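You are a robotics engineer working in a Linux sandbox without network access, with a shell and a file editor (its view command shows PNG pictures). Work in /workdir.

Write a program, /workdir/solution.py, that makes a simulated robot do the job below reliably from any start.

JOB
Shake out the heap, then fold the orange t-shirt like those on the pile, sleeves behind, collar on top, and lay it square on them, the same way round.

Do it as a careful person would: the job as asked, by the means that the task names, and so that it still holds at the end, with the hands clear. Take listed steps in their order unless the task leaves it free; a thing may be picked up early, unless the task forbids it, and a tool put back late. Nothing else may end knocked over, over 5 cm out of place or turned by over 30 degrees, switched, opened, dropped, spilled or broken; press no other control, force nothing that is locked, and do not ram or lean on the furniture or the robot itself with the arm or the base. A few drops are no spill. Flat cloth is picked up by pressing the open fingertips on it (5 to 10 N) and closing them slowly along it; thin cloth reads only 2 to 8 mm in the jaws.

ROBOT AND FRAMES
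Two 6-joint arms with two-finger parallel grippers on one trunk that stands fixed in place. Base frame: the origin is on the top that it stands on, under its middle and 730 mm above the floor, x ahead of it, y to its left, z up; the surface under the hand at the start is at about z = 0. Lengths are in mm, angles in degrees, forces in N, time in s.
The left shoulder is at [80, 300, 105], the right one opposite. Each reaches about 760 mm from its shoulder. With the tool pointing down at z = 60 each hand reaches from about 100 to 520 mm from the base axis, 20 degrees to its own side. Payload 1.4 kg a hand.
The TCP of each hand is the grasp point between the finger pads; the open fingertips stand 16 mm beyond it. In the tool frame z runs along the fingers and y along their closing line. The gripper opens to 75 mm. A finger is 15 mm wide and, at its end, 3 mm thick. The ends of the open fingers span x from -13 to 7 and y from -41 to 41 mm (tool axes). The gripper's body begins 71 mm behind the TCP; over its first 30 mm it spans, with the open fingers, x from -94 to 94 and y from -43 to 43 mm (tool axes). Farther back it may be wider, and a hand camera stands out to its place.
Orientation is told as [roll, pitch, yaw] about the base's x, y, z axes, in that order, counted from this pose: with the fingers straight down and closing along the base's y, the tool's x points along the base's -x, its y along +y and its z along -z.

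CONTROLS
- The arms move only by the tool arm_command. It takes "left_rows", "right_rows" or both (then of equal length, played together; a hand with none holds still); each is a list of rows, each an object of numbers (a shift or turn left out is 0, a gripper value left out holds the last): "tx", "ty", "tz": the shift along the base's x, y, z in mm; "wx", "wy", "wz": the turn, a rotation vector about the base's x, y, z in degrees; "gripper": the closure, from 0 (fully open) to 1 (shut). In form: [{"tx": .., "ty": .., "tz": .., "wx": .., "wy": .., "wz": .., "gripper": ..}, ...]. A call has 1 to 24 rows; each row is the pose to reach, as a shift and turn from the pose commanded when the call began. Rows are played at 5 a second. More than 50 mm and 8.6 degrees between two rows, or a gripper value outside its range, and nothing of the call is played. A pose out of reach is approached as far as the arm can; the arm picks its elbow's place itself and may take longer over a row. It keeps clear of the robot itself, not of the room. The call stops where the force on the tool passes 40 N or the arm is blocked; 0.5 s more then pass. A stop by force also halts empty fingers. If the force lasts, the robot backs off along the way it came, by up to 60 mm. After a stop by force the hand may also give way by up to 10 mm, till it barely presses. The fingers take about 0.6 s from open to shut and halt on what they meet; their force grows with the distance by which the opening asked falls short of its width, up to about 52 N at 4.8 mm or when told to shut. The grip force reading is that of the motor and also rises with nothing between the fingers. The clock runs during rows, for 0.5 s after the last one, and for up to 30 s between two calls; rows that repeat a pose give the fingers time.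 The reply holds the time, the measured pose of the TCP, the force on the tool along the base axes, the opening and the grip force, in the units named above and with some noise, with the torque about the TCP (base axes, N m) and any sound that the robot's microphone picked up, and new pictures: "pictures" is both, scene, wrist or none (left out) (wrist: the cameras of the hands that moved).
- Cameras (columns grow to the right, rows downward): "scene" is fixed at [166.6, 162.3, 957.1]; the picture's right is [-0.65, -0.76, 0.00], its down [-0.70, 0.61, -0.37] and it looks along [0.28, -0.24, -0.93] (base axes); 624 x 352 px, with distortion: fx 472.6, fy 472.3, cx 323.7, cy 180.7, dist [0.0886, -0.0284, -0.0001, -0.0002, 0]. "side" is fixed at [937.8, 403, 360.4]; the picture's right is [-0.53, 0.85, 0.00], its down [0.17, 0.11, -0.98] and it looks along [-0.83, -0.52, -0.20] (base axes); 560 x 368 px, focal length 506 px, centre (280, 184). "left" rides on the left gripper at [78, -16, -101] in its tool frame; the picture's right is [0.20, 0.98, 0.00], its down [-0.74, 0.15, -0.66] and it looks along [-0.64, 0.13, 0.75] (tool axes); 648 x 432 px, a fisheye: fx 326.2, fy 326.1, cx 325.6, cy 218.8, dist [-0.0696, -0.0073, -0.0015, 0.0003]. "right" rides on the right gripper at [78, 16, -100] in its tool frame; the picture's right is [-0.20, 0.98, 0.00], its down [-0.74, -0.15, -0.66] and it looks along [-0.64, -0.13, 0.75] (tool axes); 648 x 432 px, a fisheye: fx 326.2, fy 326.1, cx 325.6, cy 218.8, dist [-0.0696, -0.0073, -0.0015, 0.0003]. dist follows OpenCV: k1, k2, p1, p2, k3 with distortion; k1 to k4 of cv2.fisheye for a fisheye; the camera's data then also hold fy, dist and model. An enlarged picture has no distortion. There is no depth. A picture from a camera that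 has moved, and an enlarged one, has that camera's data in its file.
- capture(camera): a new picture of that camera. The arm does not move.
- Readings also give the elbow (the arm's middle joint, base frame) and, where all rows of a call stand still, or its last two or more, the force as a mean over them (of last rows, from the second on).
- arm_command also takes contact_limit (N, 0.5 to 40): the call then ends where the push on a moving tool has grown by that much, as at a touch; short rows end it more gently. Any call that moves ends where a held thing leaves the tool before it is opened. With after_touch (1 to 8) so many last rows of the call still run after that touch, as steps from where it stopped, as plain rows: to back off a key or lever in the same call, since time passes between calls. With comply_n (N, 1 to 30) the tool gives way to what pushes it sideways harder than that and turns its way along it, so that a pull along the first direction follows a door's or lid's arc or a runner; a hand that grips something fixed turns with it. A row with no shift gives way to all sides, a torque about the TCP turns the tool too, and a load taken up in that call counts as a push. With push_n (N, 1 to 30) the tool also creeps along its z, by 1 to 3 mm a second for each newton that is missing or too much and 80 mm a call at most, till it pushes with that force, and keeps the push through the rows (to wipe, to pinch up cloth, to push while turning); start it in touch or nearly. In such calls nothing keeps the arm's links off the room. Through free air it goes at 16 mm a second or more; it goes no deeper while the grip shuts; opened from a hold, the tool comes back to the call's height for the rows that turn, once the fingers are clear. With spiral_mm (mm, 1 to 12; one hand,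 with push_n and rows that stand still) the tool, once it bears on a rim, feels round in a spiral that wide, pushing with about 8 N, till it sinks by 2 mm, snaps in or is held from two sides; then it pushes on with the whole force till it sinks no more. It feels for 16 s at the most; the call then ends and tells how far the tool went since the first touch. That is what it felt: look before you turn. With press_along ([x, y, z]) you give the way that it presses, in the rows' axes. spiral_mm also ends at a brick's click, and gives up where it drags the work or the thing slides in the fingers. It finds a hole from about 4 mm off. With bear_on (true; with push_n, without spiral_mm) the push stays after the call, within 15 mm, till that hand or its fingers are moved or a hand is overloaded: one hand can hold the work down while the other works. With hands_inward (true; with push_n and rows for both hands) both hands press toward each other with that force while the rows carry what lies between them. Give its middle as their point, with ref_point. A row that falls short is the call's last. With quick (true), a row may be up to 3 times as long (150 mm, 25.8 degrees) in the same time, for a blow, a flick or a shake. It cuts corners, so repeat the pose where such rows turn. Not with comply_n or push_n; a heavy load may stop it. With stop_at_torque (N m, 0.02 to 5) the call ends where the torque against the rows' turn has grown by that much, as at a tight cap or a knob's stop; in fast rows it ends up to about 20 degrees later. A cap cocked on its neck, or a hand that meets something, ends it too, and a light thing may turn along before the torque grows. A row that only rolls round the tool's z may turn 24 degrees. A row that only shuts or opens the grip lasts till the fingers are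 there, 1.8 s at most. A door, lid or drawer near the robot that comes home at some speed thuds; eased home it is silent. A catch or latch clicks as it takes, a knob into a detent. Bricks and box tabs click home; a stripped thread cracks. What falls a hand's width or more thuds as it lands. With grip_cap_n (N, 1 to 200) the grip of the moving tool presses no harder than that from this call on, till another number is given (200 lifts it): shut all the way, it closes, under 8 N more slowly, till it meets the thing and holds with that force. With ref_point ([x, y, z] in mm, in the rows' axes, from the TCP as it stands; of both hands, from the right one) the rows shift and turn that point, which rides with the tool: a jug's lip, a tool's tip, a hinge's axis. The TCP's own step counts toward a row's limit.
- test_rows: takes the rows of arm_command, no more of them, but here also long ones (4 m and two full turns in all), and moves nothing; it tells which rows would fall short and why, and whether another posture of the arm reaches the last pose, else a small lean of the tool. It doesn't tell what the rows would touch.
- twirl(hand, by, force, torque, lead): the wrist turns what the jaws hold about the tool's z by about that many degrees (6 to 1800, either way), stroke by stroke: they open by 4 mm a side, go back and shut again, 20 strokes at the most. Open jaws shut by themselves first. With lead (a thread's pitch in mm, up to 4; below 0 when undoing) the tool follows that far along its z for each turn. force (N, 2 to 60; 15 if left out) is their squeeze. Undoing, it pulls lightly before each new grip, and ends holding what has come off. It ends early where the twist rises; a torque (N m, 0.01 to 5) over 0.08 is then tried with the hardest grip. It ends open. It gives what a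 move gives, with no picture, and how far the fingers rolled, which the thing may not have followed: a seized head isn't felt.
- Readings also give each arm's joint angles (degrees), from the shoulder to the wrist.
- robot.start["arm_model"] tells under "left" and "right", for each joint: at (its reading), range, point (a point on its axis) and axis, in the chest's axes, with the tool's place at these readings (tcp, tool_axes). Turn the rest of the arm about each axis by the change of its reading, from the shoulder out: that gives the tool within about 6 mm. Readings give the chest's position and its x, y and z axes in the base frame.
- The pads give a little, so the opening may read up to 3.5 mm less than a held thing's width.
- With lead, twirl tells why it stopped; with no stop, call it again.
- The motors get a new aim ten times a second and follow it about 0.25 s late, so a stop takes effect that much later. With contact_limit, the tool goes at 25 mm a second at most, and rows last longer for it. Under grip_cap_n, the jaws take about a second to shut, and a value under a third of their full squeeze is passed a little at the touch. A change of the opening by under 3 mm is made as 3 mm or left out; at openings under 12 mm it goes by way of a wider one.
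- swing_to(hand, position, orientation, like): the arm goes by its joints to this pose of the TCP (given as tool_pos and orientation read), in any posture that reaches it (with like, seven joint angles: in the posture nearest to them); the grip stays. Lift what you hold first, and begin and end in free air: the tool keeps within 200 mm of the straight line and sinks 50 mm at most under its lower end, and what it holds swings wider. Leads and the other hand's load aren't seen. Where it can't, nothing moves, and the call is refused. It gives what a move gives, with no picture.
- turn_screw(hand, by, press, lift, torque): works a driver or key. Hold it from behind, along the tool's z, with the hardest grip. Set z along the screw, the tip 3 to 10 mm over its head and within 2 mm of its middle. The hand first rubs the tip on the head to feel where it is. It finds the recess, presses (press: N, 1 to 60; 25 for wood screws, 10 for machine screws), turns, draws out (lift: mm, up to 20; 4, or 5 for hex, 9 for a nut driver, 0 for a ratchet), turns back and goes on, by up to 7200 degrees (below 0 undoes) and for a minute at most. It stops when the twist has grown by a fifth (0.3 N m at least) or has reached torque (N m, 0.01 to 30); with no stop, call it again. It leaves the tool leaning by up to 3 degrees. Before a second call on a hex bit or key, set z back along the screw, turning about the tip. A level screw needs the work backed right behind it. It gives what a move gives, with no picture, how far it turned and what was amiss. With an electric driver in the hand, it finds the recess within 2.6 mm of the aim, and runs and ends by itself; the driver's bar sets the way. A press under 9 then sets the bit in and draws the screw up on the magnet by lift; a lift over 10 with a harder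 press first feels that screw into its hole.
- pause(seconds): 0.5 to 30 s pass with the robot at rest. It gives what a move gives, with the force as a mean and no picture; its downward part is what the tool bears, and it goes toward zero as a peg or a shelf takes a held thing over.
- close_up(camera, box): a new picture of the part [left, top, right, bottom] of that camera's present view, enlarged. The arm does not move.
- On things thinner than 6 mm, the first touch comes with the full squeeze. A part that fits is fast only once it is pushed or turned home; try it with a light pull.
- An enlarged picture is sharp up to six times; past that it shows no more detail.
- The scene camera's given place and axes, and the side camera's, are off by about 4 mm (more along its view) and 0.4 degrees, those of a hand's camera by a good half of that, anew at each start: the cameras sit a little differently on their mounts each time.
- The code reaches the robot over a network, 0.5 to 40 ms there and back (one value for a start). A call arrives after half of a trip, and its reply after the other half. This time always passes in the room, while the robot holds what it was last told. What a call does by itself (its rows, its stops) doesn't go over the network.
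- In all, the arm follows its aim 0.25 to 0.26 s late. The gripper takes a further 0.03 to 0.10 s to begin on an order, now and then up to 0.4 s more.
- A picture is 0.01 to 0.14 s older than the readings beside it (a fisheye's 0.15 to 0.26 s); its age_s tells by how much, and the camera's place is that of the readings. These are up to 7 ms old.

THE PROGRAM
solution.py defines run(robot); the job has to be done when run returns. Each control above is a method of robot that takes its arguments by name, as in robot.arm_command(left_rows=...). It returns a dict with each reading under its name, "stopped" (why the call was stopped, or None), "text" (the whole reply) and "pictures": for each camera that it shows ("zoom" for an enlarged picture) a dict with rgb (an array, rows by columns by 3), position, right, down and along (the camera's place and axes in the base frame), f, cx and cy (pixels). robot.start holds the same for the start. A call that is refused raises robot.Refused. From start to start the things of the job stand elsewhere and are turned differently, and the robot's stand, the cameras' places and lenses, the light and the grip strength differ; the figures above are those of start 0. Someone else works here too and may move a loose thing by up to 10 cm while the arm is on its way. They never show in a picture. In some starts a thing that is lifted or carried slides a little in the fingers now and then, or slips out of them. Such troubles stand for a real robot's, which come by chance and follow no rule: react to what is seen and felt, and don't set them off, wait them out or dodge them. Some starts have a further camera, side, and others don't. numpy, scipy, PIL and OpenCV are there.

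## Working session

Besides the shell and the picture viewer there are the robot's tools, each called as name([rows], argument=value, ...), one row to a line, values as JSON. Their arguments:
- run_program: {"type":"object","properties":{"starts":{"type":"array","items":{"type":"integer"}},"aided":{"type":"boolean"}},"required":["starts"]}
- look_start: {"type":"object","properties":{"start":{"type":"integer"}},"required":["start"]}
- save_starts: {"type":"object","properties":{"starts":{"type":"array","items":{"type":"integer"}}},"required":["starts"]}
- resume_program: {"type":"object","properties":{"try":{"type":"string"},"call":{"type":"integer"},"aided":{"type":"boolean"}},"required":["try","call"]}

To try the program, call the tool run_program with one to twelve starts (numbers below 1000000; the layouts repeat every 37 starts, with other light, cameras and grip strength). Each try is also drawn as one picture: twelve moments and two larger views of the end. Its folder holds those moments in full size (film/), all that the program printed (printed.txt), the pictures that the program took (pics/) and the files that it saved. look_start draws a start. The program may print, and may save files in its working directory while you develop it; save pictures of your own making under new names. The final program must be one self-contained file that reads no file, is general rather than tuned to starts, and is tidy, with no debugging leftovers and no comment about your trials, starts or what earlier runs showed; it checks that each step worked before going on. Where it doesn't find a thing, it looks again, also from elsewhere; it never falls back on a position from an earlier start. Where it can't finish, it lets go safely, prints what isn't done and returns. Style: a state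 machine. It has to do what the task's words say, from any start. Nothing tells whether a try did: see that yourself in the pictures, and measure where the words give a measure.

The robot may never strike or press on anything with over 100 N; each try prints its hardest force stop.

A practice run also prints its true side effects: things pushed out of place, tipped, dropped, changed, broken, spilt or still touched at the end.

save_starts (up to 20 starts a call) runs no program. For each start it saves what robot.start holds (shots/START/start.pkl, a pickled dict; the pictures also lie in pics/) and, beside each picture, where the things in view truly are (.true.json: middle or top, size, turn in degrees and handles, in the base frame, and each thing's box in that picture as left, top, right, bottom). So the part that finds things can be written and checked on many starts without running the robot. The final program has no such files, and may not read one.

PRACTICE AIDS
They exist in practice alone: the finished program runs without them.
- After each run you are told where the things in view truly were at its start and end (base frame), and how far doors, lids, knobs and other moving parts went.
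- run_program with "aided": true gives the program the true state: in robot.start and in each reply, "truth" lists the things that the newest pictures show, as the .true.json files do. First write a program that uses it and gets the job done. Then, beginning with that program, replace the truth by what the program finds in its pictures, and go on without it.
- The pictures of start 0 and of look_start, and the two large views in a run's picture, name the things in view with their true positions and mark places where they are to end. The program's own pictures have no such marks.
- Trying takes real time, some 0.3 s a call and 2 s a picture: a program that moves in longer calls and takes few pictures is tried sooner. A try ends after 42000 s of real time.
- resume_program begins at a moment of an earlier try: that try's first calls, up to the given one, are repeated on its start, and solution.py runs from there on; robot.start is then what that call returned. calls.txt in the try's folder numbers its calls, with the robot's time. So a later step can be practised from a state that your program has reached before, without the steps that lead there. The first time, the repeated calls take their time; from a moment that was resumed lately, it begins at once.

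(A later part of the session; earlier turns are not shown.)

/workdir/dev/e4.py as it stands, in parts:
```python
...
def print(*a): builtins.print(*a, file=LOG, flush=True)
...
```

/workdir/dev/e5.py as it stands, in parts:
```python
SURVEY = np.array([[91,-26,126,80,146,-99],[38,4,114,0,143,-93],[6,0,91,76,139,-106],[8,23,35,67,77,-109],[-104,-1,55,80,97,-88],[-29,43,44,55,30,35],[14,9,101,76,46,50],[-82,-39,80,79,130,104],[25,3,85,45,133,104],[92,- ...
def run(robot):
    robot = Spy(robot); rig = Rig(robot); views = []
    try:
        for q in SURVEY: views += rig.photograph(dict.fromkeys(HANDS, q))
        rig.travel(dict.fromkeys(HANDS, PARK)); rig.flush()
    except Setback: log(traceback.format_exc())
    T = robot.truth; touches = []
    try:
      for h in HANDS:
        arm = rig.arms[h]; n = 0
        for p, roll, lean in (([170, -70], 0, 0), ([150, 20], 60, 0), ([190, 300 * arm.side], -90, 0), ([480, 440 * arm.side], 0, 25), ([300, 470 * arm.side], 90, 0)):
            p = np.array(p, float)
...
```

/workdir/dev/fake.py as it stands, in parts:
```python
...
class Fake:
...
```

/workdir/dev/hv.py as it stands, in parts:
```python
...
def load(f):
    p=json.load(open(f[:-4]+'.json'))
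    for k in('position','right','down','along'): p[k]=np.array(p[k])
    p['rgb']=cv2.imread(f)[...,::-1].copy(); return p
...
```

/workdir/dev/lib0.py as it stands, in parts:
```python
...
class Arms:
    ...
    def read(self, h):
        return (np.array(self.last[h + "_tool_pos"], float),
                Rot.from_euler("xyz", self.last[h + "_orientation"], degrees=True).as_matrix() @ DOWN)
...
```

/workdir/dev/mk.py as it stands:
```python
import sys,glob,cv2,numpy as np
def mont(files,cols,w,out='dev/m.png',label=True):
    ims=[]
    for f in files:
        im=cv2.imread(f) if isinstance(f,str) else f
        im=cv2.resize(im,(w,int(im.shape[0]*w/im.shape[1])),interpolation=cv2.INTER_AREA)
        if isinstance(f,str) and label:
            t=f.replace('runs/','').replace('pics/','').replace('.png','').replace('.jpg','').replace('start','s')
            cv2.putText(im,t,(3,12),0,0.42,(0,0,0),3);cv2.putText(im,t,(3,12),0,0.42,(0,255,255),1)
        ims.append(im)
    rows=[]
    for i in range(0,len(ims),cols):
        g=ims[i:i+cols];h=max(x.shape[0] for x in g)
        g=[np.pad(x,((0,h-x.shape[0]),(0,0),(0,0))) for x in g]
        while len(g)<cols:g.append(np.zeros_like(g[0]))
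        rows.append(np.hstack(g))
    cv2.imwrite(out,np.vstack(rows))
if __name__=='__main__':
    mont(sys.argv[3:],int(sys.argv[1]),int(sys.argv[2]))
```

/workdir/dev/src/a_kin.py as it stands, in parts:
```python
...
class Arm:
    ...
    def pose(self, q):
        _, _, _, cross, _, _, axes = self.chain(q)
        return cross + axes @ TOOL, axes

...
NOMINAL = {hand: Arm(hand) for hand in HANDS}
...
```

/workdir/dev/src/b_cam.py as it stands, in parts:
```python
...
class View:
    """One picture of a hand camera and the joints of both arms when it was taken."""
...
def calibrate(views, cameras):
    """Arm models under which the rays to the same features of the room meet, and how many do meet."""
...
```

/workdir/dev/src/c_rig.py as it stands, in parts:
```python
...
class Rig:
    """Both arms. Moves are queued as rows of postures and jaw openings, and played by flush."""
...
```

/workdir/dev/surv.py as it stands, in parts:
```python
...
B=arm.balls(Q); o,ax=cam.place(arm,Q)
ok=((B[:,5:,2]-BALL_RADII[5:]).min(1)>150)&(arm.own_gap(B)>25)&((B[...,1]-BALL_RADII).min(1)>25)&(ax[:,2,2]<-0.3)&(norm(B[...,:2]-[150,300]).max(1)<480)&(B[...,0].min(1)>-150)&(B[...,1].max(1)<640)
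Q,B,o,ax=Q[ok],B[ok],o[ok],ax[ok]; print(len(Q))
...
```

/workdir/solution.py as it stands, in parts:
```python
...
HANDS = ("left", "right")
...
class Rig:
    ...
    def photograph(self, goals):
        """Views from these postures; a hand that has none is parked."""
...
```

```bash
cd /workdir && sed -i 's/&((B\[...,1\]-BALL_RADII).min(1)>25)/\&((B[...,1]-BALL_RADII).min(1)>-20)\&((norm(B[...,:2]-[-10,0])-BALL_RADII).min(1)>110)/' dev/surv.py && python3 dev/surv.py | tail -12
```

```text
1673
2.3713302209805067 0.9993922478037359 0.0
[32, 28, 55, 76, 121, 82] [402.2   1.8 245.7] [ 0.6  0.8 -0.3] [475.5  97.3 202.3]
[10, 29, 79, 17, 44, 58] [434.5 106.5 252.6] [ 0.9 -0.3 -0.4] [546.3  66.5 204.9]
[25, -24, 81, 78, 32, 104] [124.3 140.9 553.5] [ 0.3 -0.5 -0.8] [155.8  74.8 448.5]
[-106, -37, 96, 71, 126, 108] [ 48.  527.6 409.9] [-0.9 -0.2 -0.4] [-64.1 501.1 354.1]
[-100, -20, 124, 78, 35, 77] [153.3 488.6 341. ] [ 0.2  0.  -1. ] [189.3 492.8 218.2]
[-75, -21, 85, 50, 134, -100] [-30.  484.1 503.3] [ 0.2  0.9 -0.4] [-11.3 600.5 453.3]
[-15, 11, 113, -14, 116, -101] [395.3 534.4 257. ] [ 0.9 -0.  -0.3] [516.2 537.9 214.8]
[36, 23, 87, 44, 146, -107] [453.4 166.1 320.5] [ 0.5 -0.  -0.9] [513.6 169.9 207.5]
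[38, -10, 111, 76, 145, -95] [311.6 262.  365.9] [ 0.3  0.1 -1. ] [346.1 281.3 244.1]
[16, 3, 72, 72, 72, -88] [406.5 299.7 332.7] [ 0.2 -0.9 -0.4] [429.9 184.  283.1]
```

```bash
cd /workdir && python3 - <<'E'
import re
s=open('dev/e5.py').read()
s=re.sub(r'SURVEY = .*','SURVEY = np.array([[32,28,55,76,121,82],[10,29,79,17,44,58],[25,-24,81,78,32,104],[-106,-37,96,71,126,108],[-100,-20,124,78,35,77],[-75,-21,85,50,134,-100],[-15,11,113,-14,116,-101],[36,23,87,44,146,-107],[38,-10,111,76,145,-95],[16,3,72,72,72,-88],[8,23,35,67,77,-109],[45,-30,85,80,75,104]],float)',s,1)
s=s.replace("for q in SURVEY: views += rig.photograph(dict.fromkeys(HANDS, q))","for q in zip(SURVEY, np.roll(SURVEY, 4, 0)): views += rig.photograph(dict(zip(HANDS, q)))")
open('dev/e5.py','w').write(s)
E
cat dev/src/[abc]_*.py dev/hook.py dev/e5.py > solution.py; cd /tmp/w && python3 -c "
import sys; sys.path.insert(0,'/workdir/dev'); from fake import Fake
exec(open('/workdir/solution.py').read()); run(Fake(globals()))"; grep -c Trace log.txt; grep -v TEST log.txt | tail -3 | cut -c1-150
```

```text
0
  #44 t=67.8 (+4.7, 21 rows, real 0) l [177, 503, 342] F[0, 0, 0] w30.0 r [485, -442, 0] F[-1, 0, 0] w30.0  ODD ['']
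  #45 t=71.5 (+3.7, 16 rows, real 0) l [177, 503, 342] F[0, 0, 0] w30.0 r [304, -472, -4] F[-1, 0, 0] w30.0  ODD ['']
  #46 t=73.4 (+1.9, 7 rows, real 1) l [177, 503, 342] F[0, 0, 0] w30.0 r [300, -300, 120] F[-1, 0, 0] w30.0  ODD ['']<stdin>:3: DeprecationWarning: 'count' is passed as positional argument
```

run_program(starts=[4,6,25,3,12,20,31,33], aided=true)

```text
start 4: the program ran to its end; ended at 62 s after 68 calls; force stops 0; side effects: none; picture: runs/008_start4/film.png
truly, at the start (base frame, mm): orange t-shirt middle [255.0, 156.0, 32.0], its own corners (two of the hem, then the upper outer ends) [[212.0, 168.0, 2.0], [274.0, 172.0, 1.0], [353.0, 175.0, 1.0], [231.0, 95.0, 1.0]], the middle of its top edge [286.0, 172.0, 51.0], 19% lying open; small wash basket middle [625.0, -77.0, 33.0], turned 165.0 degrees
truly, at the end (base frame, mm): orange t-shirt middle [255.0, 156.0, 32.0], its own corners (two of the hem, then the upper outer ends) [[212.0, 168.0, 2.0], [274.0, 172.0, 1.0], [353.0, 175.0, 1.0], [231.0, 95.0, 1.0]], the middle of its top edge [286.0, 172.0, 51.0], 19% lying open; small wash basket middle [625.0, -77.0, 33.0], turned 165.0 degrees

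start 6: the program ran to its end; ended at 57 s after 67 calls; force stops 0; side effects: none; picture: runs/008_start6/film.png
truly, at the start (base frame, mm): orange t-shirt middle [189.0, -123.0, 31.0], its own corners (two of the hem, then the upper outer ends) [[122.0, -125.0, 2.0], [177.0, -120.0, 2.0], [223.0, -217.0, 1.0], [133.0, -47.0, 1.0]], the middle of its top edge [292.0, -132.0, 2.0], 21% lying open; small wash basket middle [439.0, 245.0, 33.0], turned -86.0 degrees; folded blue t-shirt middle [125.0, -533.0, 39.0], turned -98.0 degrees; folded white t-shirt middle [122.0, -546.0, 18.0], turned -101.0 degrees; linen board middle [123.0, -537.0, 4.0], turned -99.0 degrees
truly, at the end (base frame, mm): orange t-shirt middle [189.0, -123.0, 31.0], its own corners (two of the hem, then the upper outer ends) [[122.0, -125.0, 2.0], [177.0, -120.0, 2.0], [223.0, -217.0, 1.0], [133.0, -47.0, 1.0]], the middle of its top edge [292.0, -132.0, 2.0], 21% lying open; folded blue t-shirt middle [125.0, -533.0, 39.0], turned -98.0 degrees; folded white t-shirt middle [122.0, -546.0, 18.0], turned -101.0 degrees; linen board middle [123.0, -537.0, 4.0], turned -99.0 degrees

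start 25: the program ran to its end; ended at 54 s after 41 calls; force stops 1, the hardest at 56 N; side effects: chair is still touched; picture: runs/008_start25/film.png
truly, at the start (base frame, mm): orange t-shirt middle [205.0, 390.0, 32.0], its own corners (two of the hem, then the upper outer ends) [[163.0, 374.0, 2.0], [211.0, 414.0, 1.0], [272.0, 464.0, 1.0], [223.0, 327.0, 1.0]], the middle of its top edge [220.0, 422.0, 51.0], 19% lying open; small wash basket middle [635.0, 477.0, 33.0], turned -143.0 degrees
truly, at the end (base frame, mm): orange t-shirt middle [205.0, 390.0, 32.0], its own corners (two of the hem, then the upper outer ends) [[163.0, 374.0, 2.0], [211.0, 414.0, 1.0], [272.0, 464.0, 1.0], [223.0, 327.0, 1.0]], the middle of its top edge [220.0, 422.0, 51.0], 19% lying open

start 3: the program ran to its end; ended at 74 s after 71 calls; force stops 0; side effects: none; picture: runs/008_start3/film.png
truly, at the start (base frame, mm): orange t-shirt middle [431.0, -262.0, 32.0], its own corners (two of the hem, then the upper outer ends) [[418.0, -305.0, 2.0], [417.0, -242.0, 1.0], [417.0, -164.0, 1.0], [492.0, -288.0, 1.0]], the middle of its top edge [417.0, -230.0, 51.0], 20% lying open; folded blue t-shirt middle [471.0, 174.0, 39.0], turned 65.0 degrees; folded white t-shirt middle [477.0, 176.0, 18.0], turned 62.0 degrees; linen board middle [474.0, 178.0, 4.0], turned 64.0 degrees; small wash basket middle [138.0, -620.0, 33.0], turned 79.0 degrees
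truly, at the end (base frame, mm): orange t-shirt middle [431.0, -262.0, 32.0], its own corners (two of the hem, then the upper outer ends) [[418.0, -305.0, 2.0], [417.0, -242.0, 1.0], [417.0, -164.0, 1.0], [492.0, -288.0, 1.0]], the middle of its top edge [417.0, -230.0, 51.0], 20% lying open; small wash basket middle [138.0, -620.0, 33.0], turned 79.0 degrees

start 12: the program ran to its end; ended at 54 s after 66 calls; force stops 0; side effects: none; picture: runs/008_start12/film.png
truly, at the start (base frame, mm): orange t-shirt middle [347.0, -195.0, 32.0], its own corners (two of the hem, then the upper outer ends) [[361.0, -153.0, 2.0], [362.0, -215.0, 1.0], [362.0, -294.0, 1.0], [287.0, -169.0, 1.0]], the middle of its top edge [362.0, -227.0, 51.0], 19% lying open; folded blue t-shirt middle [388.0, 208.0, 39.0], turned 118.0 degrees; folded white t-shirt middle [386.0, 219.0, 18.0], turned 115.0 degrees; linen board middle [387.0, 213.0, 4.0], turned 117.0 degrees; soap mould base middle [305.0, 274.0, -153.0], turned 89.0 degrees; cross divider middle [424.0, -62.0, -159.0], turned 89.0 degrees; small wash basket middle [109.0, -578.0, 33.0], turned 99.0 degrees; mould divider board middle [300.0, -10.0, -189.0], turned 89.0 degrees
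truly, at the end (base frame, mm): orange t-shirt middle [347.0, -195.0, 32.0], its own corners (two of the hem, then the upper outer ends) [[361.0, -153.0, 2.0], [362.0, -215.0, 1.0], [362.0, -294.0, 1.0], [287.0, -169.0, 1.0]], the middle of its top edge [362.0, -227.0, 51.0], 19% lying open; small wash basket middle [109.0, -578.0, 33.0], turned 99.0 degrees; cross divider middle [424.0, -62.0, -159.0], turned 89.0 degrees; mould divider board middle [300.0, -10.0, -189.0], turned 89.0 degrees

start 20: the program ran to its end; ended at 76 s after 71 calls; force stops 0; side effects: none; picture: runs/008_start20/film.png
truly, at the start (base frame, mm): orange t-shirt middle [339.0, -226.0, 32.0], its own corners (two of the hem, then the upper outer ends) [[322.0, -268.0, 2.0], [325.0, -205.0, 1.0], [331.0, -127.0, 1.0], [397.0, -257.0, 1.0]], the middle of its top edge [327.0, -193.0, 51.0], 20% lying open; folded blue t-shirt middle [402.0, 173.0, 39.0], turned 96.0 degrees; folded white t-shirt middle [400.0, 176.0, 18.0], turned 93.0 degrees; linen board middle [403.0, 178.0, 4.0], turned 95.0 degrees; small wash basket middle [88.0, -587.0, 33.0], turned 84.0 degrees
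truly, at the end (base frame, mm): orange t-shirt middle [339.0, -226.0, 32.0], its own corners (two of the hem, then the upper outer ends) [[322.0, -268.0, 2.0], [325.0, -205.0, 1.0], [331.0, -127.0, 1.0], [397.0, -257.0, 1.0]], the middle of its top edge [327.0, -193.0, 51.0], 20% lying open; small wash basket middle [88.0, -587.0, 33.0], turned 84.0 degrees

start 31: the program ran to its end; ended at 75 s after 72 calls; force stops 0; side effects: none; picture: runs/008_start31/film.png
truly, at the start (base frame, mm): orange t-shirt middle [390.0, -182.0, 32.0], its own corners (two of the hem, then the upper outer ends) [[380.0, -226.0, 2.0], [375.0, -163.0, 1.0], [370.0, -85.0, 1.0], [453.0, -205.0, 1.0]], the middle of its top edge [374.0, -152.0, 51.0], 20% lying open; folded blue t-shirt middle [430.0, 248.0, 39.0], turned 91.0 degrees; folded white t-shirt middle [431.0, 258.0, 18.0], turned 88.0 degrees; linen board middle [431.0, 253.0, 4.0], turned 89.0 degrees; small wash basket middle [139.0, -550.0, 33.0], turned 103.0 degrees
truly, at the end (base frame, mm): orange t-shirt middle [390.0, -182.0, 32.0], its own corners (two of the hem, then the upper outer ends) [[380.0, -226.0, 2.0], [375.0, -163.0, 1.0], [370.0, -85.0, 1.0], [453.0, -205.0, 1.0]], the middle of its top edge [374.0, -152.0, 51.0], 20% lying open; small wash basket middle [139.0, -550.0, 33.0], turned 103.0 degrees

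start 33: the program ran to its end; ended at 77 s after 72 calls; force stops 0; side effects: none; picture: runs/008_start33/film.png
truly, at the start (base frame, mm): orange t-shirt middle [443.0, -292.0, 32.0], its own corners (two of the hem, then the upper outer ends) [[457.0, -249.0, 2.0], [457.0, -312.0, 1.0], [454.0, -390.0, 1.0], [383.0, -264.0, 1.0]], the middle of its top edge [456.0, -324.0, 51.0], 19% lying open; folded blue t-shirt middle [515.0, 145.0, 39.0], turned 77.0 degrees; folded white t-shirt middle [519.0, 157.0, 18.0], turned 75.0 degrees; linen board middle [517.0, 150.0, 4.0], turned 76.0 degrees
truly, at the end (base frame, mm): orange t-shirt middle [443.0, -292.0, 32.0], its own corners (two of the hem, then the upper outer ends) [[457.0, -249.0, 2.0], [457.0, -312.0, 1.0], [454.0, -390.0, 1.0], [383.0, -264.0, 1.0]], the middle of its top edge [456.0, -324.0, 51.0], 19% lying open; small wash basket middle [183.0, -701.0, 33.0], turned 88.0 degrees
```

```bash
cd /workdir && cut -c1-260 runs/008_start25/log.txt | head -30; grep TEST runs/008_start{3,4,6}/log.txt | cut -d: -f2- | sort -k2 -n | cut -c1-190 | awk 'NR%3==0'; ls runs/008_start25/film; python3 dev/mk.py 3 620 $(ls runs/008_start25/film/* | tail -4) shots/25/pics/*scene.png shots/30/pics/*scene.png shots/30/pics/*side.png shots/25/pics/*right.png shots/30/pics/*right.png
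```

```text
  #1 t=3.0 (+3.0, 12 rows, real 2) l [476, 97, 204] F[2, -2, 2] w0.0 r [344, -282, 243] F[0, 1, 0] w0.0  
  #4 t=5.2 (+2.2, 8 rows, real 5) l [546, 64, 204] F[2, -1, 1] w0.0 r [427, -184, 283] F[-1, 0, -1] w0.0  
  #7 t=7.4 (+2.2, 8 rows, real 8) l [155, 74, 450] F[0, 0, 0] w0.0 r [562, -232, 399] F[-2, 1, -2] w0.0  
  #10 t=11.3 (+3.9, 17 rows, real 12) l [-64, 499, 353] F[1, 1, 0] w0.0 r [158, -84, 376] F[1, 0, 1] w0.0  
  #13 t=13.9 (+2.6, 10 rows, real 15) l [187, 495, 220] F[-1, 0, 1] w0.0 r [472, -95, 205] F[-2, -1, -1] w0.0  
  #16 t=18.1 (+4.2, 18 rows, real 19) l [-10, 602, 452] F[0, 0, 0] w0.0 r [546, -66, 208] F[1, 0, -1] w0.0  
  #19 t=20.8 (+2.7, 10 rows, real 25) l [516, 537, 214] F[-1, 1, 1] w0.0 r [159, -76, 450] F[0, 0, 3] w0.0  
  #22 t=24.8 (+4.0, 17 rows, real 30) l [513, 172, 207] F[-1, 0, -1] w0.0 r [-61, -502, 357] F[1, 1, 1] w0.0  
  #25 t=27.4 (+2.6, 10 rows, real 34) l [348, 280, 244] F[0, 0, 0] w0.0 r [190, -494, 219] F[0, -1, 0] w0.0  
  #28 t=31.6 (+4.2, 18 rows, real 38) l [429, 183, 282] F[-2, 1, -3] w0.0 r [-9, -601, 450] F[0, 0, 1] w0.0  
  #31 t=34.1 (+2.5, 10 rows, real 41) l [562, 229, 399] F[0, 0, -1] w0.0 r [514, -539, 217] F[0, 0, 0] w0.0  
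  #34 t=37.9 (+3.8, 16 rows, real 45) l [158, 84, 374] F[1, 0, 0] w0.0 r [514, -171, 208] F[-1, -1, 0] w0.0  
  #37 t=41.1 (+3.2, 13 rows, real 48) l [180, 503, 342] F[0, -2, -2] w0.0 r [179, -504, 340] F[0, 0, -2] w0.0  
  #38 t=44.6 (+3.5, 15 rows, real 51) l [152, 13, 19] F[2, -2, 17] w30.0 r [179, -504, 341] F[0, 1, -1] w0.0  
  #39 t=48.8 (+4.2, 18 rows, real 54) l [180, 500, 339] F[0, 0, 0] w30.0 r [193, -301, 14] F[-4, -6, 27] w30.4  
  #40 t=52.5 (+3.7, 16 rows, real 56) l [180, 500, 339] F[-1, 1, 0] w30.0 r [486, -443, 57] F[-9, 3, 23] w30.0  
  #41 t=54.2 (+1.7, 6 rows, real 58) l [180, 500, 338] F[-1, 1, 0] w30.0 r [418, -367, 124] F[2, 0, 0] w30.0 STOPPED stopped in row 6 (right hand): the force on the tool passed its limit at 56 N (the readings are from after the stop); the commanded pose is now
Traceback (most recent call last):
  File "solution.py", line 435, in run
    rig.travel({h: q0, OTHER[h]: PARK}); rig.flush(); p0, a0 = rig.commanded[h]; rng = np.random.default_rng(int(robot.start['pictures']['scene']['position'][2] * 10)); n = 0
                                         ~~~~~~~~~^^
  File "solution.py", line 361, in flush
    raise Setback(f"a move ended early: {self.reply['stopped'] or 'out of reach'}")
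<run_path>.Setback: a move ended early: stopped in row 6 (right hand): the force on the tool passed its limit at 56 N (the readings are from after the stop); the commanded pose is now the measured one

TEST -42 [-56, -41, 149, 67, 80, 1] [127, -345, 44] right hand would fall short: row 5, 6 (row 5: the arm would meet the robot's body; short by 29.0 mm and 9.0 degrees; no clear posture reac
TEST -37 [6, -41, 152, 71, 72, -99] [155, -280, 26] right hand would fall short: row 6 (row 6: the arm would meet the robot's body; short by 24.0 mm and 14.0 degrees; no clear posture reache
TEST -33 [-68, -51, 149, 52, 89, 16] [132, -433, 67] right hand would fall short: row 6 (row 6: the arm would meet the robot's body; short by 16.0 mm and 7.0 degrees; no clear posture reache
TEST -25 [-34, -19, 145, 67, 93, 14] [124, -340, 34] right hand would fall short: row 6 (row 6: the arm would meet the robot's body; short by 30.0 mm and 8.0 degrees; no clear posture reache
TEST -24 [56, -36, 145, 47, 88, 7] [150, -147, 60] right hand would fall short: row 6 (row 6: the arm would meet the robot's body; short by 19.0 mm and 5.0 degrees; no clear posture reaches 
TEST -22 [-12, -20, 136, 77, 92, -4] [138, -328, 76] right hand would fall short: row 6 (row 6: the arm would meet the robot's body; short by 30.0 mm and 3.0 degrees; no clear posture reache
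TEST -16 [-37, -36, 139, 81, 84, 15] [126, -315, 88] right hand would fall short: row 6 (row 6: the arm would meet the robot's body; short by 19.0 mm and 6.0 degrees; no clear posture reache
TEST -13 [72, -38, 133, 72, 92, 7] [97, -190, 105] every row is in reach
TEST -11 [-71, -19, 141, 56, 91, 17] [115, -430, 36] every row is in reach
TEST -9 [-106, -40, 144, 77, 72, 36] [116, -383, 85] right hand would fall short: row 6 (row 6: the arm would meet the robot's body; short by 6.0 mm and 8.0 degrees; no clear posture reaches
TEST -7 [-46, -51, 136, 79, 102, 26] [108, -371, 111] every row is in reach
TEST -4 [-31, -57, 135, 68, 93, 15] [169, -364, 133] every row is in reach
TEST -2 [-38, -30, 140, 80, 67, -79] [143, -334, 68] right hand would fall short: row 6 (row 6: the arm would meet the robot's body; short by 9.0 mm and 3.0 degrees; no clear posture reaches
TEST 3 [-139, -29, 150, 64, 50, 35] [81, -448, 78] every row is in reach
TEST 4 [52, 3, 125, 82, 92, -5] [131, -225, 80] every row is in reach
TEST 6 [43, -44, 143, 71, 97, -36] [161, -269, 79] every row is in reach
TEST 8 [35, 0, 133, 79, 91, 24] [116, -243, 62] right hand would fall short: row 6 (row 6: the arm would meet the robot's body; short by 7.0 mm and 1.0 degrees; no clear posture reaches the 
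TEST 12 [-56, -18, 120, 84, 90, 3] [130, -403, 131] every row is in reach
TEST 14 [-78, -49, 158, 44, 105, 61] [88, -461, 29] every row is in reach
TEST 16 [-40, -41, 124, 76, 95, 11] [155, -385, 152] every row is in reach
TEST 18 [-3, -50, 138, 73, 95, -60] [172, -359, 111] every row is in reach
TEST 19 [52, -17, 139, 50, 94, -23] [192, -177, 38] every row is in reach
TEST 21 [-87, -11, 139, 70, 94, 48] [87, -393, 39] right hand would fall short: row 6 (row 6: the arm would meet the robot's body; short by 32.0 mm and 22.0 degrees; no clear posture reaches
TEST 22 [86, -26, 132, 78, 75, -44] [55, -194, 91] every row is in reach
TEST 25 [-24, -51, 138, 69, 75, -48] [182, -341, 108] every row is in reach
00_0s.png
01_5s.png
02_11s.png
03_11s.png
04_18s.png
05_25s.png
06_32s.png
07_38s.png
08_45s.png
09_45s.png
10_52s.png
11_54s.png
```

View /workdir/dev/m.png

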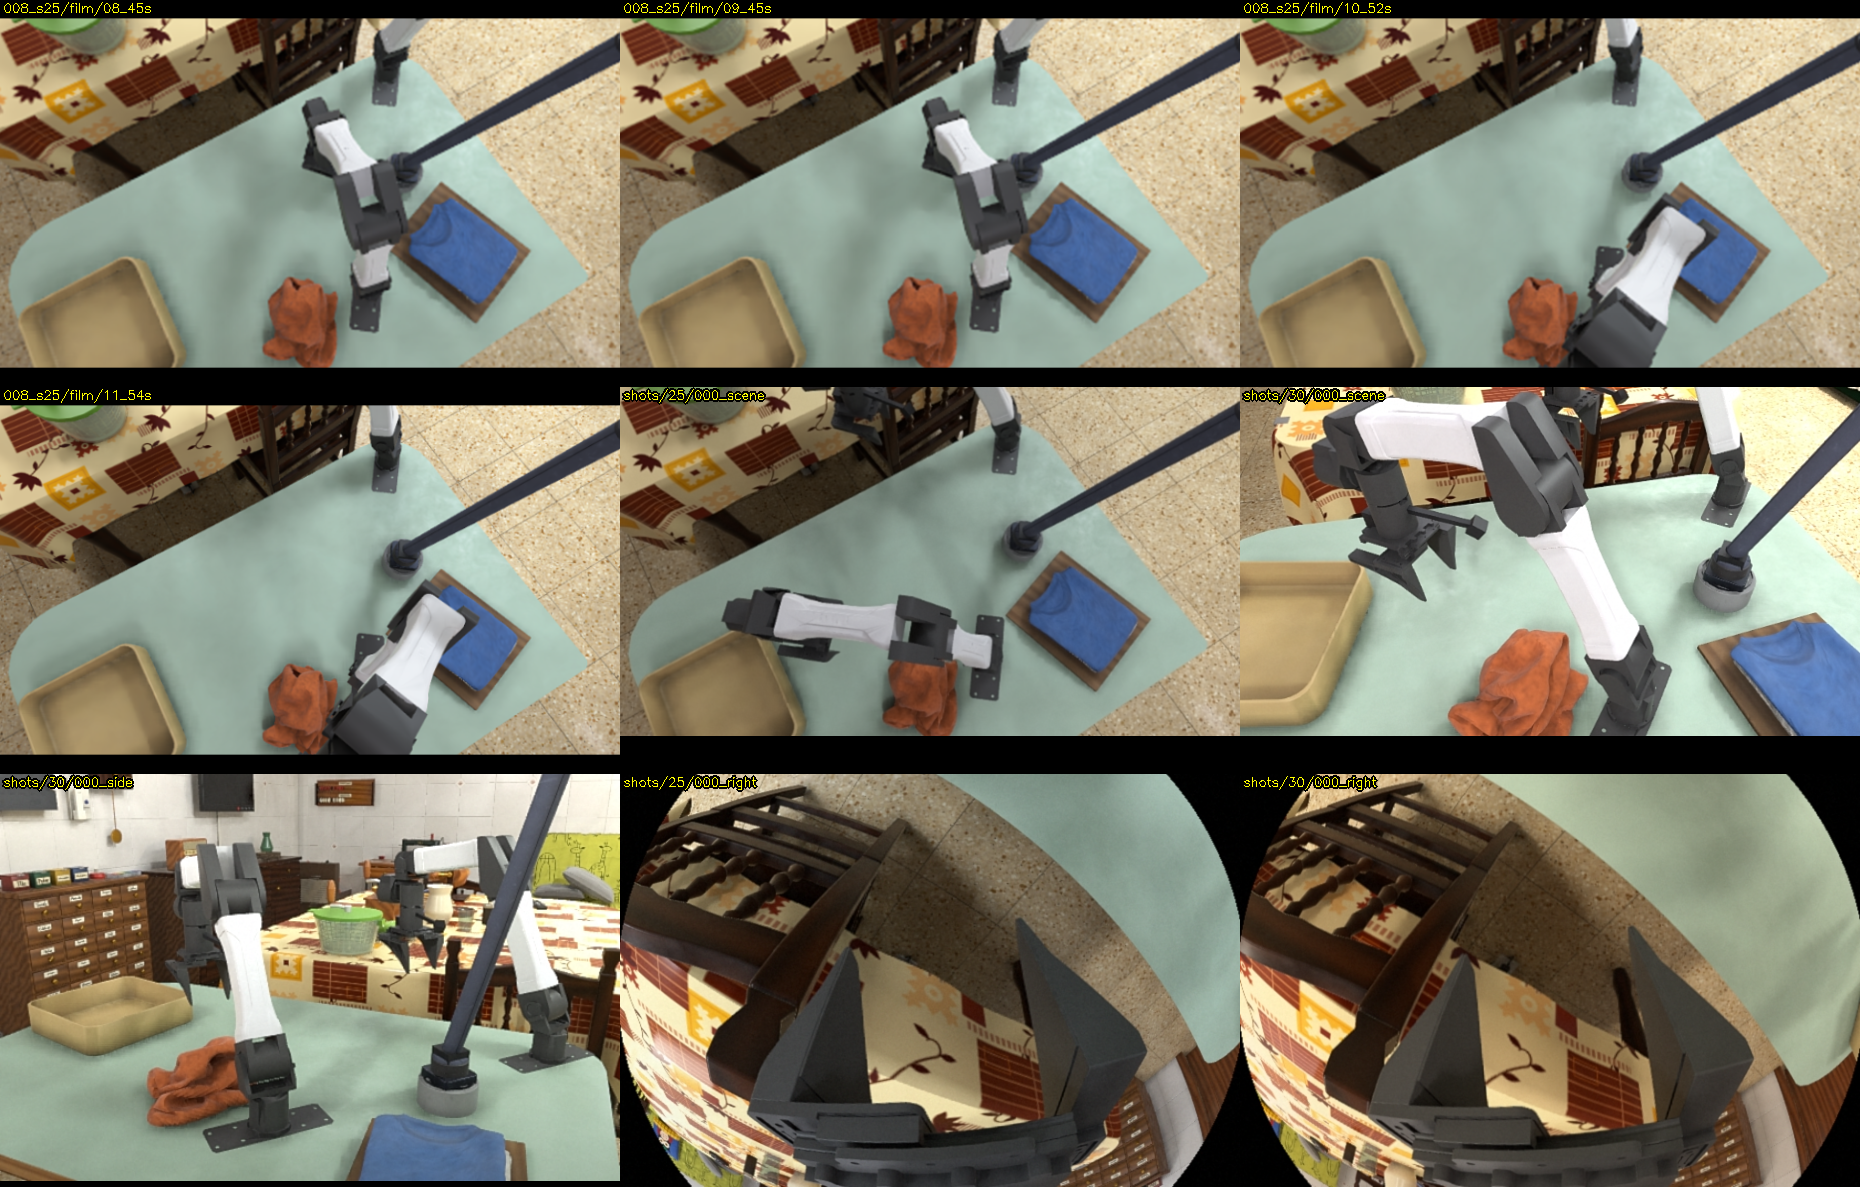

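```bash
cd /workdir && cat > dev/ld.py <<'E'
import glob,pickle,sys,time,json
sys.path.insert(0,'/workdir/dev')
exec(compile(''.join(open(f).read() for f in sorted(glob.glob('/workdir/dev/src/*.py'))),'src','exec'))
from fake import Fake
from mk import mont
np.set_printoptions(precision=1,suppress=True,linewidth=200)
def R0(x): return np.round(np.asarray(x, float)).astype(int).tolist()
def unpack(vs): return [View(h,cv2.imdecode(b,1)[...,::-1].copy(),j) for h,b,j in vs]
def rig_of(start):
    f=Fake(globals()); f.start=start; return Rig(f)
E
cat > dev/tcal.py <<'E'
exec(open('dev/ld.py').read())
X=[]
for s in (4,6,25,3,12,20,31,33):
    d=pickle.load(open(f'runs/008_start{s}/survey.pkl','rb')); rig=rig_of(d['start']); views=unpack(d['views'])
    t=time.process_time(); arms,n=calibrate(views,rig.cameras); print(s,len(views),n,round(time.process_time()-t,1))
    for h in HANDS:
        a=arms[h]; print(' ',h[0],a.offsets,a.base-NOMINAL[h].base,a.camera_shift,a.camera_turn,'touch',np.array([min((a.pose(q)[0]+a.pose(q)[1]@[x,y,16])[2] for x in(-7,7) for y in (-18,18)) for k,q,F in d['touches'] if k==h]))
    pickle.dump({h:np.r_[a.offsets,a.base-NOMINAL[h].base,a.camera_shift,a.camera_turn] for h,a in arms.items()},open(f'dev/cal{s}.pkl','wb'))
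E
python3 dev/tcal.py
```

```text
4 24 1367 9.8
  l [ 0.1 -1.8 -0.   2.5  1.1 -1.6] [ 1.8 -3.6 -0.4] [-1.  -0.5  0.5] [ 0.1 -0.1  0. ] touch [  2.8 -15.1]
  r [ 0.4 -1.3  0.   3.4  1.2 -2.3] [-1.8  3.6 -2.4] [-2.5  0.7  1.6] [-0.3 -0.1 -0.1] touch [  3.8 -18.4 -16.8]
6 24 2304 10.3
  l [-0.1 -1.5 -0.3 -1.5 -1.6  0.6] [-0.6 -3.  -5.5] [-2.8  2.8 -0.1] [-0.1 -0.1 -0.1] touch [ -7.2 -18.9]
  r [-0.1 -1.8  1.7 -1.6  0.2 -1.1] [1.  3.6 2.7] [-1.2  2.  -3.6] [-0.2  0.  -0.1] touch [-2.3]
25 24 1378 12.7
  l [-0.2 -1.9  1.8  0.7 -0.5 -2.4] [ 2.7 -2.1  4. ] [ 1.1 -0.9 -5.9] [0.1 0.  0. ] touch [5.5]
  r [ 0.1 -0.2 -1.5  2.6  0.   7.2] [-2.7  2.1 -3.8] [-3.   0.7 -1. ] [ 0.4 -0.2  0. ] touch [-1.9 32. ]
3 24 1554 10.2
  l [ 0.9 -2.  -0.3 -0.9  2.7  2.5] [-2.4 -5.   0.9] [-2.2  4.1 -1.4] [ 0.1 -0.2 -0.2] touch [  5.2  -4.2 -11.8]
  r [ 0.6 -2.5 -0.7 -0.8  2.  -2.2] [ 2.5  5.  -0.2] [ 0.4 -1.  -4. ] [-0.  -0.1  0. ] touch [ 7.9 10.8  0.1  7.5]
12 24 1805 9.5
  l [-0.3 -0.7 -0.7  1.5  0.   2.5] [-1.2 -6.7  2.9] [-5.4  4.7 -3.6] [ 0.  -0.  -0.2] touch [0.8]
  r [-0.4 -1.  -0.5 -0.6 -1.1 -0.8] [ 1.   3.5 -2.8] [ 0.5  0.  -9.6] [ 0.2 -0.1 -0. ] touch [-4.3 -2.4]
20 24 1950 9.0
  l [ 0.3 -1.1 -1.2  2.6  0.7 -3.9] [-1.8 -4.3 -1.9] [-6.7  1.4 -5.1] [0.1 0.  0. ] touch [  4.9   0.6  -9.5 -14.8]
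  r [ 0.  -2.4 -0.2  2.1  0.7 -0.5] [ 1.8  4.3 -4.2] [ 2.6 -3.8 -4.6] [-0.3 -0.2  0.1] touch [6.2 8.6 4.  3.4]
31 24 1474 10.5
  l [ 0.1 -0.7 -0.5  0.6  1.2 -0.7] [-5.1 -3.4 -2.9] [-2.6  1.2 -3.5] [ 0.   0.1 -0. ] touch [-2.  -4.3 -2.8]
  r [-0.5 -1.2  0.2  3.1 -1.7 -0.7] [ 8.2  8.  -1. ] [ 3.8  1.8 -4.2] [-0.1 -0.  -0.1] touch [ 4.4  6.7 -2.6 -1.3]
33 24 1324 10.3
  l [-0.1 -0.6 -1.7  4.5  0.   1.9] [ 7.1  0.6 -3.6] [-4.   3.5  1.5] [ 0.2 -0.1 -0.1] touch [  6.4   1.  -17.4 -16.3]
  r [ 0.9 -1.6  0.1 -2.2  2.   1.7] [-7.1 -0.6 -4.9] [ 2.   0.6 -0.8] [-0.3  0.   0. ] touch [-1.4  0.9 -8.3 -3.3]
```

```bash
cd /workdir && python3 dev/ba2.py | grep -v "+bl" | cut -c1-230; cat dev/ba.py
```

```text
8 l off pos 3.0 rot 0.35 [-0.5  1.8 -1.8  3.3 -0.8 -1.5 -2.9 -2.5  2.1] [-1.5  6.4 -2.4] [-6.  2. -2.] [-5.7  8.6 -6.1]
8 l +T pos 2.1 rot 0.31 [ 0.   0.5 -0.1  2.8 -0.3 -1.1  8.6  2.5  2.5 -0.5 -2.5 -0.5]
8 l +sag pos 2.8 rot 0.29 [-0.4  1.4 -3.1  3.1 -0.7 -1.4 -3.7 -2.2  3.1  0.8  1.2  0.4]
8 l all pos 1.4 rot 0.22 [ 0.  -0.  -0.8  2.  -0.4 -1.1  8.2  2.4  4.1 -0.6 -2.8  0.2  0.1 -0.  -0.2 -0.2  0.2 -0.1  0.8  1.2  0.7] [ 1.2 12.7 -1.2] [-4.1  2.  -0.7] [-2.2  9.7 -6.4]
8 r off pos 3.7 rot 0.23 [-1.   1.4 -1.2  2.4 -1.2  1.3  1.3 -1.6 -3.9] [-1.5 -5.8 -2.8] [-5.6 -1.5 -2.5] [-3.8 -8.2 -5.8]
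8 r +T pos 3.3 rot 0.23 [-0.8  0.8 -0.3  2.  -1.   1.4  1.4 -2.9  3.3  0.2 -1.4 -1.6]
8 r +sag pos 3.8 rot 0.21 [-1.   1.4 -1.4  2.1 -1.2  1.3  1.3 -1.6 -4.   0.1  0.2  0.5]
8 r all pos 3.0 rot 0.19 [-0.5  0.8 -0.3  1.9 -0.9  1.6  1.8 -3.9  3.1  0.4 -1.5 -1.7 -0.1  0.2  0.2  0.  -0.  -0.1  0.1 -0.1  0.3] [-2.6 -9.7 -0.2] [-5.4 -3.2  0.1] [-4.3 -9.5 -2.9]
16 l off pos 1.5 rot 0.24 [ 0.2  0.8 -0.9  0.9  0.8  5.2  4.7 -2.1 -6. ] [-2.5 -1.7 -1.1] [ 0.2 -3.  -0.9] [-3.4 -1.9 -2.8]
16 l +T pos 1.4 rot 0.24 [ 0.3  0.7 -0.3  0.4  0.9  5.3 -3.6  1.5  4.6  3.8 -1.5 -2.1]
16 l +sag pos 1.4 rot 0.22 [ 0.2  0.6 -1.   0.3  0.8  5.1  4.8 -2.2 -5.9  0.7  0.1  0.9]
16 l all pos 1.3 rot 0.20 [ 0.2  0.2  0.1 -0.5  0.8  5.2 -3.1  1.2  5.9  3.8 -1.6 -2.4  0.  -0.1 -0.1  0.   0.1 -0.2  0.9  0.2  0.9] [-6.6  1.  -1.7] [-4.7 -1.8 -1.1] [-6.9 -0.5 -8.1]
16 r off pos 3.0 rot 0.23 [ 0.   0.4 -0.1  1.6  2.1  2.3  3.2  1.1 -2.5] [-0.1 -7.8 -1.5] [-6.6 -4.1 -1.4] [-3.  -7.4 -2.5]
16 r +T pos 1.8 rot 0.22 [ 0.3  0.7 -1.   2.2  2.2  2.4  4.1 -6.1 -3.1 -2.5  1.5 -2.5]
16 r +sag pos 2.9 rot 0.21 [ 0.   0.2  0.1  1.4  2.1  2.3  3.   0.9 -2.5  0.5 -0.2  0.2]
16 r all pos 1.7 rot 0.17 [ 0.3  0.1 -0.3  1.5  2.2  2.3  5.2 -5.2 -1.6 -2.5  1.5 -3.2  0.  -0.  -0.1 -0.   0.1  0.1  0.5  0.2  0.4] [  4.3 -12.5  -4.1] [-1.4 -8.5 -3.7] [  0.9 -11.8  -7.6]
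28 l off pos 2.0 rot 0.49 [-0.   0.6 -0.4  0.6 -0.8  2.   0.2  2.4 -3.8] [-3.8 -0.9 -1.6] [-1.2 -3.7 -1.5] [-3.8 -1.6 -2.9]
28 l +T pos 2.0 rot 0.49 [ 0.   1.1 -1.3  1.  -0.8  2.  -4.1  1.9  0.4 -1.5  2.2 -0.5]
28 l +sag pos 1.9 rot 0.40 [ 0.1 -0.  -0.2  1.2 -0.7  2.  -0.5  2.2 -2.4  1.6 -0.5 -0.4]
28 l all pos 1.8 rot 0.34 [ 0.3 -0.  -0.6  1.  -0.5  2.3 -3.1  2.7  2.9 -2.2  2.1  0.4 -0.1 -0.3 -0.  -0.1  0.2 -0.1  2.4 -0.  -0.5] [-9.6  3.5 -8.1] [-6.9 -2.3 -6.8] [-12.7   2.8 -23.3]
28 r off pos 4.0 rot 0.33 [-0.4  2.6 -1.2  4.2  0.8 -0.3  3.5 -0.3 -2.2] [ -3.8 -15.5  -9.1] [-15.   -4.9  -8.4] [-10.2 -15.5 -15. ]
28 r +T pos 2.0 rot 0.29 [ 0.2  1.2 -1.4  5.7  1.3  0.2 11.9 -3.7 -3.8  0.5  1.7 -0.8]
28 r +sag pos 4.2 rot 0.27 [-0.4  2.3 -2.2  3.9  0.8 -0.3  3.8 -0.7 -1.5  0.6  0.9  0.7]
28 r all pos 1.9 rot 0.20 [ 0.2  1.  -2.9  5.6  1.2  0.1 12.3 -3.8 -4.2  0.4  1.9 -0.5 -0.1  0.   0.1 -0.  -0.   0.1  0.3  1.4  0.3] [  5.2 -19.3  -4. ] [-4.4 -6.1 -3.6] [ -2.8 -17.7  -8.4]
31 l off pos 1.9 rot 0.20 [ 0.7  0.  -0.9  1.1  1.3 -0.8  0.7 -0.7 -1.1] [ 0.6 -0.2  3.6] [0.6 0.5 3.6] [-1.6 -0.2  3.8]
31 l +T pos 1.5 rot 0.20 [ 0.6  0.9 -2.5  1.7  1.3 -0.8 -3.9  0.3 -2.4  0.1 -1.1  0.8]
31 l +sag pos 1.4 rot 0.17 [ 0.6 -0.2 -1.4  0.6  1.3 -0.9  0.8 -0.8 -1.3  0.6  0.6  0.5]
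31 l all pos 1.1 rot 0.15 [ 0.6  0.1 -1.6  0.6  1.3 -0.9 -3.4  0.1  0.9  0.2 -0.9  0.5 -0.1 -0.1 -0.   0.  -0.  -0.   0.9  0.5  0.5] [-1.7 -1.1 -0.2] [-1.3  1.1  0.3] [-4.5  0.3 -5.9]
31 r off pos 1.8 rot 0.29 [-0.9  0.8 -0.5  2.9 -1.  -1.2  4.6 -1.  -3.8] [ -2.7 -10.8  -1.7] [-10.5  -3.3  -1.5] [ -5.7 -11.6  -3.4]
31 r +T pos 1.8 rot 0.29 [-0.9  0.8 -0.5  2.8 -1.  -1.1 -0.5 -2.2  1.2  3.5 -0.3 -2.5]
31 r +sag pos 1.8 rot 0.27 [-1.   0.5 -1.1  2.7 -1.1 -1.2  4.3 -0.9 -3.4  0.5  0.6  0.3]
31 r all pos 1.8 rot 0.25 [-0.8  0.4 -1.1  2.4 -1.  -1.2 -0.1 -2.1  1.8  3.2 -0.3 -2.3 -0.1  0.  -0.   0.1 -0.   0.   0.5  0.9  0.4] [ -3.2 -12.8  -2.1] [-10.6  -5.   -1.7] [ -6.2 -13.3  -6.4]
import sys,pickle; sys.path.insert(0,'dev')
from lib0 import *; from cam import *
from scipy.optimize import least_squares
import scipy.sparse as sp
np.set_printoptions(precision=1,suppress=True,linewidth=200)
s=sys.argv[1]; out=pickle.load(open(f'runs/007_start{s}/cal.pkl','rb')); d=out[0][1]
b=[t for t in d['truth'] if t['name']=='linen board'][0]
V=[(h,d) for h in HANDS]+out[1:]
sift=cv2.SIFT_create(2500,contrastThreshold=0.02); F=[]
vv,uu=np.mgrid[:432,:648]; M=((np.hypot(uu-325,vv-219)<315)&(vv<155+1.1*abs(uu-325))&~((vv>315)&(abs(uu-325)<175))).astype('u1')
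C=[];A=[];E=[]
ca,sa=np.cos(np.radians(b['yaw'])),np.sin(np.radians(b['yaw'])); BR=np.array([[ca,-sa],[sa,ca]])
for h,r in V:
    p=r['pictures'][h]; g=cv2.cvtColor(p['rgb'],cv2.COLOR_RGB2GRAY)
    k,de=sift.detectAndCompute(g,M if h!='scene' else None); F.append((rays(p,np.array([x.pt for x in k])+0.25),de))
    C.append(p['position']);A.append(np.stack([p['right'],p['down'],p['along']],1))
    f=cv2.GaussianBlur(p['rgb'],(0,0),0.7).astype(float)+4; a=np.log(f[...,0]/f[...,1]);bb=np.log(f[...,2]/f[...,1])
    gm=(a<-0.05)&(bb<0.05)&(f[...,1]>80)&(a+bb<-0.2); a-=np.median(a[gm]);bb-=np.median(bb[gm])
    green=(a<0.13)&(abs(bb)<0.15)&(f[...,1]>0.5*np.median(f[...,1][gm]))
    n,l=cv2.connectedComponents(cv2.morphologyEx((~green).astype('u1'),cv2.MORPH_OPEN,np.ones((5,5))))
    u=project(p,np.array(b['centre'])+[0,0,30])[0].round().astype(int).clip(0,[g.shape[1]-1,g.shape[0]-1]); m=(l==l[u[1],u[0]]).astype('u1')
    c=max(cv2.findContours(m,0,1)[0],key=len)[:,0]
    c=c[(cv2.dilate((bb>0.25).astype('u1'),np.ones((7,7)))[c[:,1],c[:,0]]==0)]
    E.append(rays(p,c[::6]+0.5) if m.sum()<32000 and l[u[1],u[0]] else np.zeros((0,3)))
C=np.array(C);A=np.array(A);N=len(V)
I=[];J=[];RI=[];RJ=[]; bf=cv2.BFMatcher()
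for i in range(N):
  for j in range(i):
    m=[x for x,y in bf.knnMatch(F[i][1],F[j][1],k=2) if x.distance<0.72*y.distance]
    if len(m)<25: continue
    ri=F[i][0][[x.queryIdx for x in m]];rj=F[j][0][[x.trainIdx for x in m]]
    _,inl=cv2.findEssentialMat(ri[:,:2]/ri[:,2:],rj[:,:2]/rj[:,2:],np.eye(3),cv2.RANSAC,0.999,0.005)
    k=np.nonzero(inl[:,0])[0]
    if len(k)<22: continue
    k=np.random.permutation(k)[:70]; I+=[i]*len(k);J+=[j]*len(k);RI.append(ri[k]);RJ.append(rj[k])
I=np.array(I);J=np.array(J);RI=np.vstack(RI);RJ=np.vstack(RJ); K=np.concatenate([[i]*len(e) for i,e in enumerate(E)]).astype(int);RE=np.vstack(E)
sig=np.array([[15,15,15,5,5,5] if h!='scene' else [4,4,4,.3,.3,.3] for h,_ in V])
def res(x):
    x=x.reshape(N,6); c=C+x[:,:3]; a=Rot.from_rotvec(x[:,3:],degrees=True).as_matrix()@A
    ri=np.einsum('nij,nj->ni',a[I],RI);rj=np.einsum('nij,nj->ni',a[J],RJ); t=c[I]-c[J]
    ni=np.cross(t,ri);nj=np.cross(t,rj); e=(ni*rj).sum(1)/np.sqrt((ni**2).sum(1)+(nj**2).sum(1)+25)*326/0.4
    r=np.einsum('nij,nj->ni',a[K],RE); ds=[]
    for z in (0,8):
        l=(z-c[K,2])/r[:,2]; q=np.abs(((c[K]+r*l[:,None])[:,:2]-b['centre'][:2])@BR)-[115,135]; ds.append(q.max(1))
    return np.r_[e,np.minimum(*ds)/(l/326/abs(r[:,2]))/1.0,(x/sig).ravel()]
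S=sp.vstack([sp.kron(sp.csr_matrix((np.ones(2*len(I)),(np.r_[:len(I),:len(I)],np.r_[I,J])),(len(I),N)),np.ones((1,6))),sp.kron(sp.csr_matrix((np.ones(len(K)),(np.r_[:len(K)],K)),(len(K),N)),np.ones((1,6))),sp.eye(6*N)]).tocsr()
from scipy.optimize._numdiff import approx_derivative, group_columns
G=group_columns(S); x=np.zeros(6*N)
for fs in (50,30,20,10,10,5,5,3,3,2,2,2,2,2,2):
    r=res(x); Jm=approx_derivative(res,x,method='2-point',abs_step=1e-4,sparsity=(S,G)); w=1/(1+(r/fs)**2); w[-6*N:]=1
    H=(Jm.T@sp.diags(w)@Jm).toarray(); x-=np.linalg.solve(H,Jm.T@(w*r))
print('med',np.median(abs(r[:len(I)])),np.median(abs(r[len(I):-6*N])))
x=x.reshape(N,6); sd=np.sqrt(np.diag(np.linalg.inv(H))).reshape(N,6); rows=[]
for i,(h,r) in enumerate(V):
    if h=='scene': print('scene',x[i],sd[i]); continue
    p=np.array(r[h+'_tool_pos']);R=Rot.from_euler('xyz',r[h+'_orientation'],degrees=True).as_matrix()@DOWN
    D=Rot.from_rotvec(x[i,3:],degrees=True).as_matrix(); pt=C[i]+x[i,:3]+D@(p-C[i]); q=joints(h,p,R); qt=joints(h,pt,D@R)
    rows.append((h,q,p,R,pt,D@R,sd[i],C[i],x[i]))
    if len(sys.argv)>2: print(h[0],q.round(),'dtcp',pt-p,'rot(tool)',R.T@x[i,3:],'dq',None if qt is None else qt-q,'sd %.1f'%sd[i,:3].max())
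pickle.dump(rows,open(f'dev/ba{s}.pkl','wb'))
```

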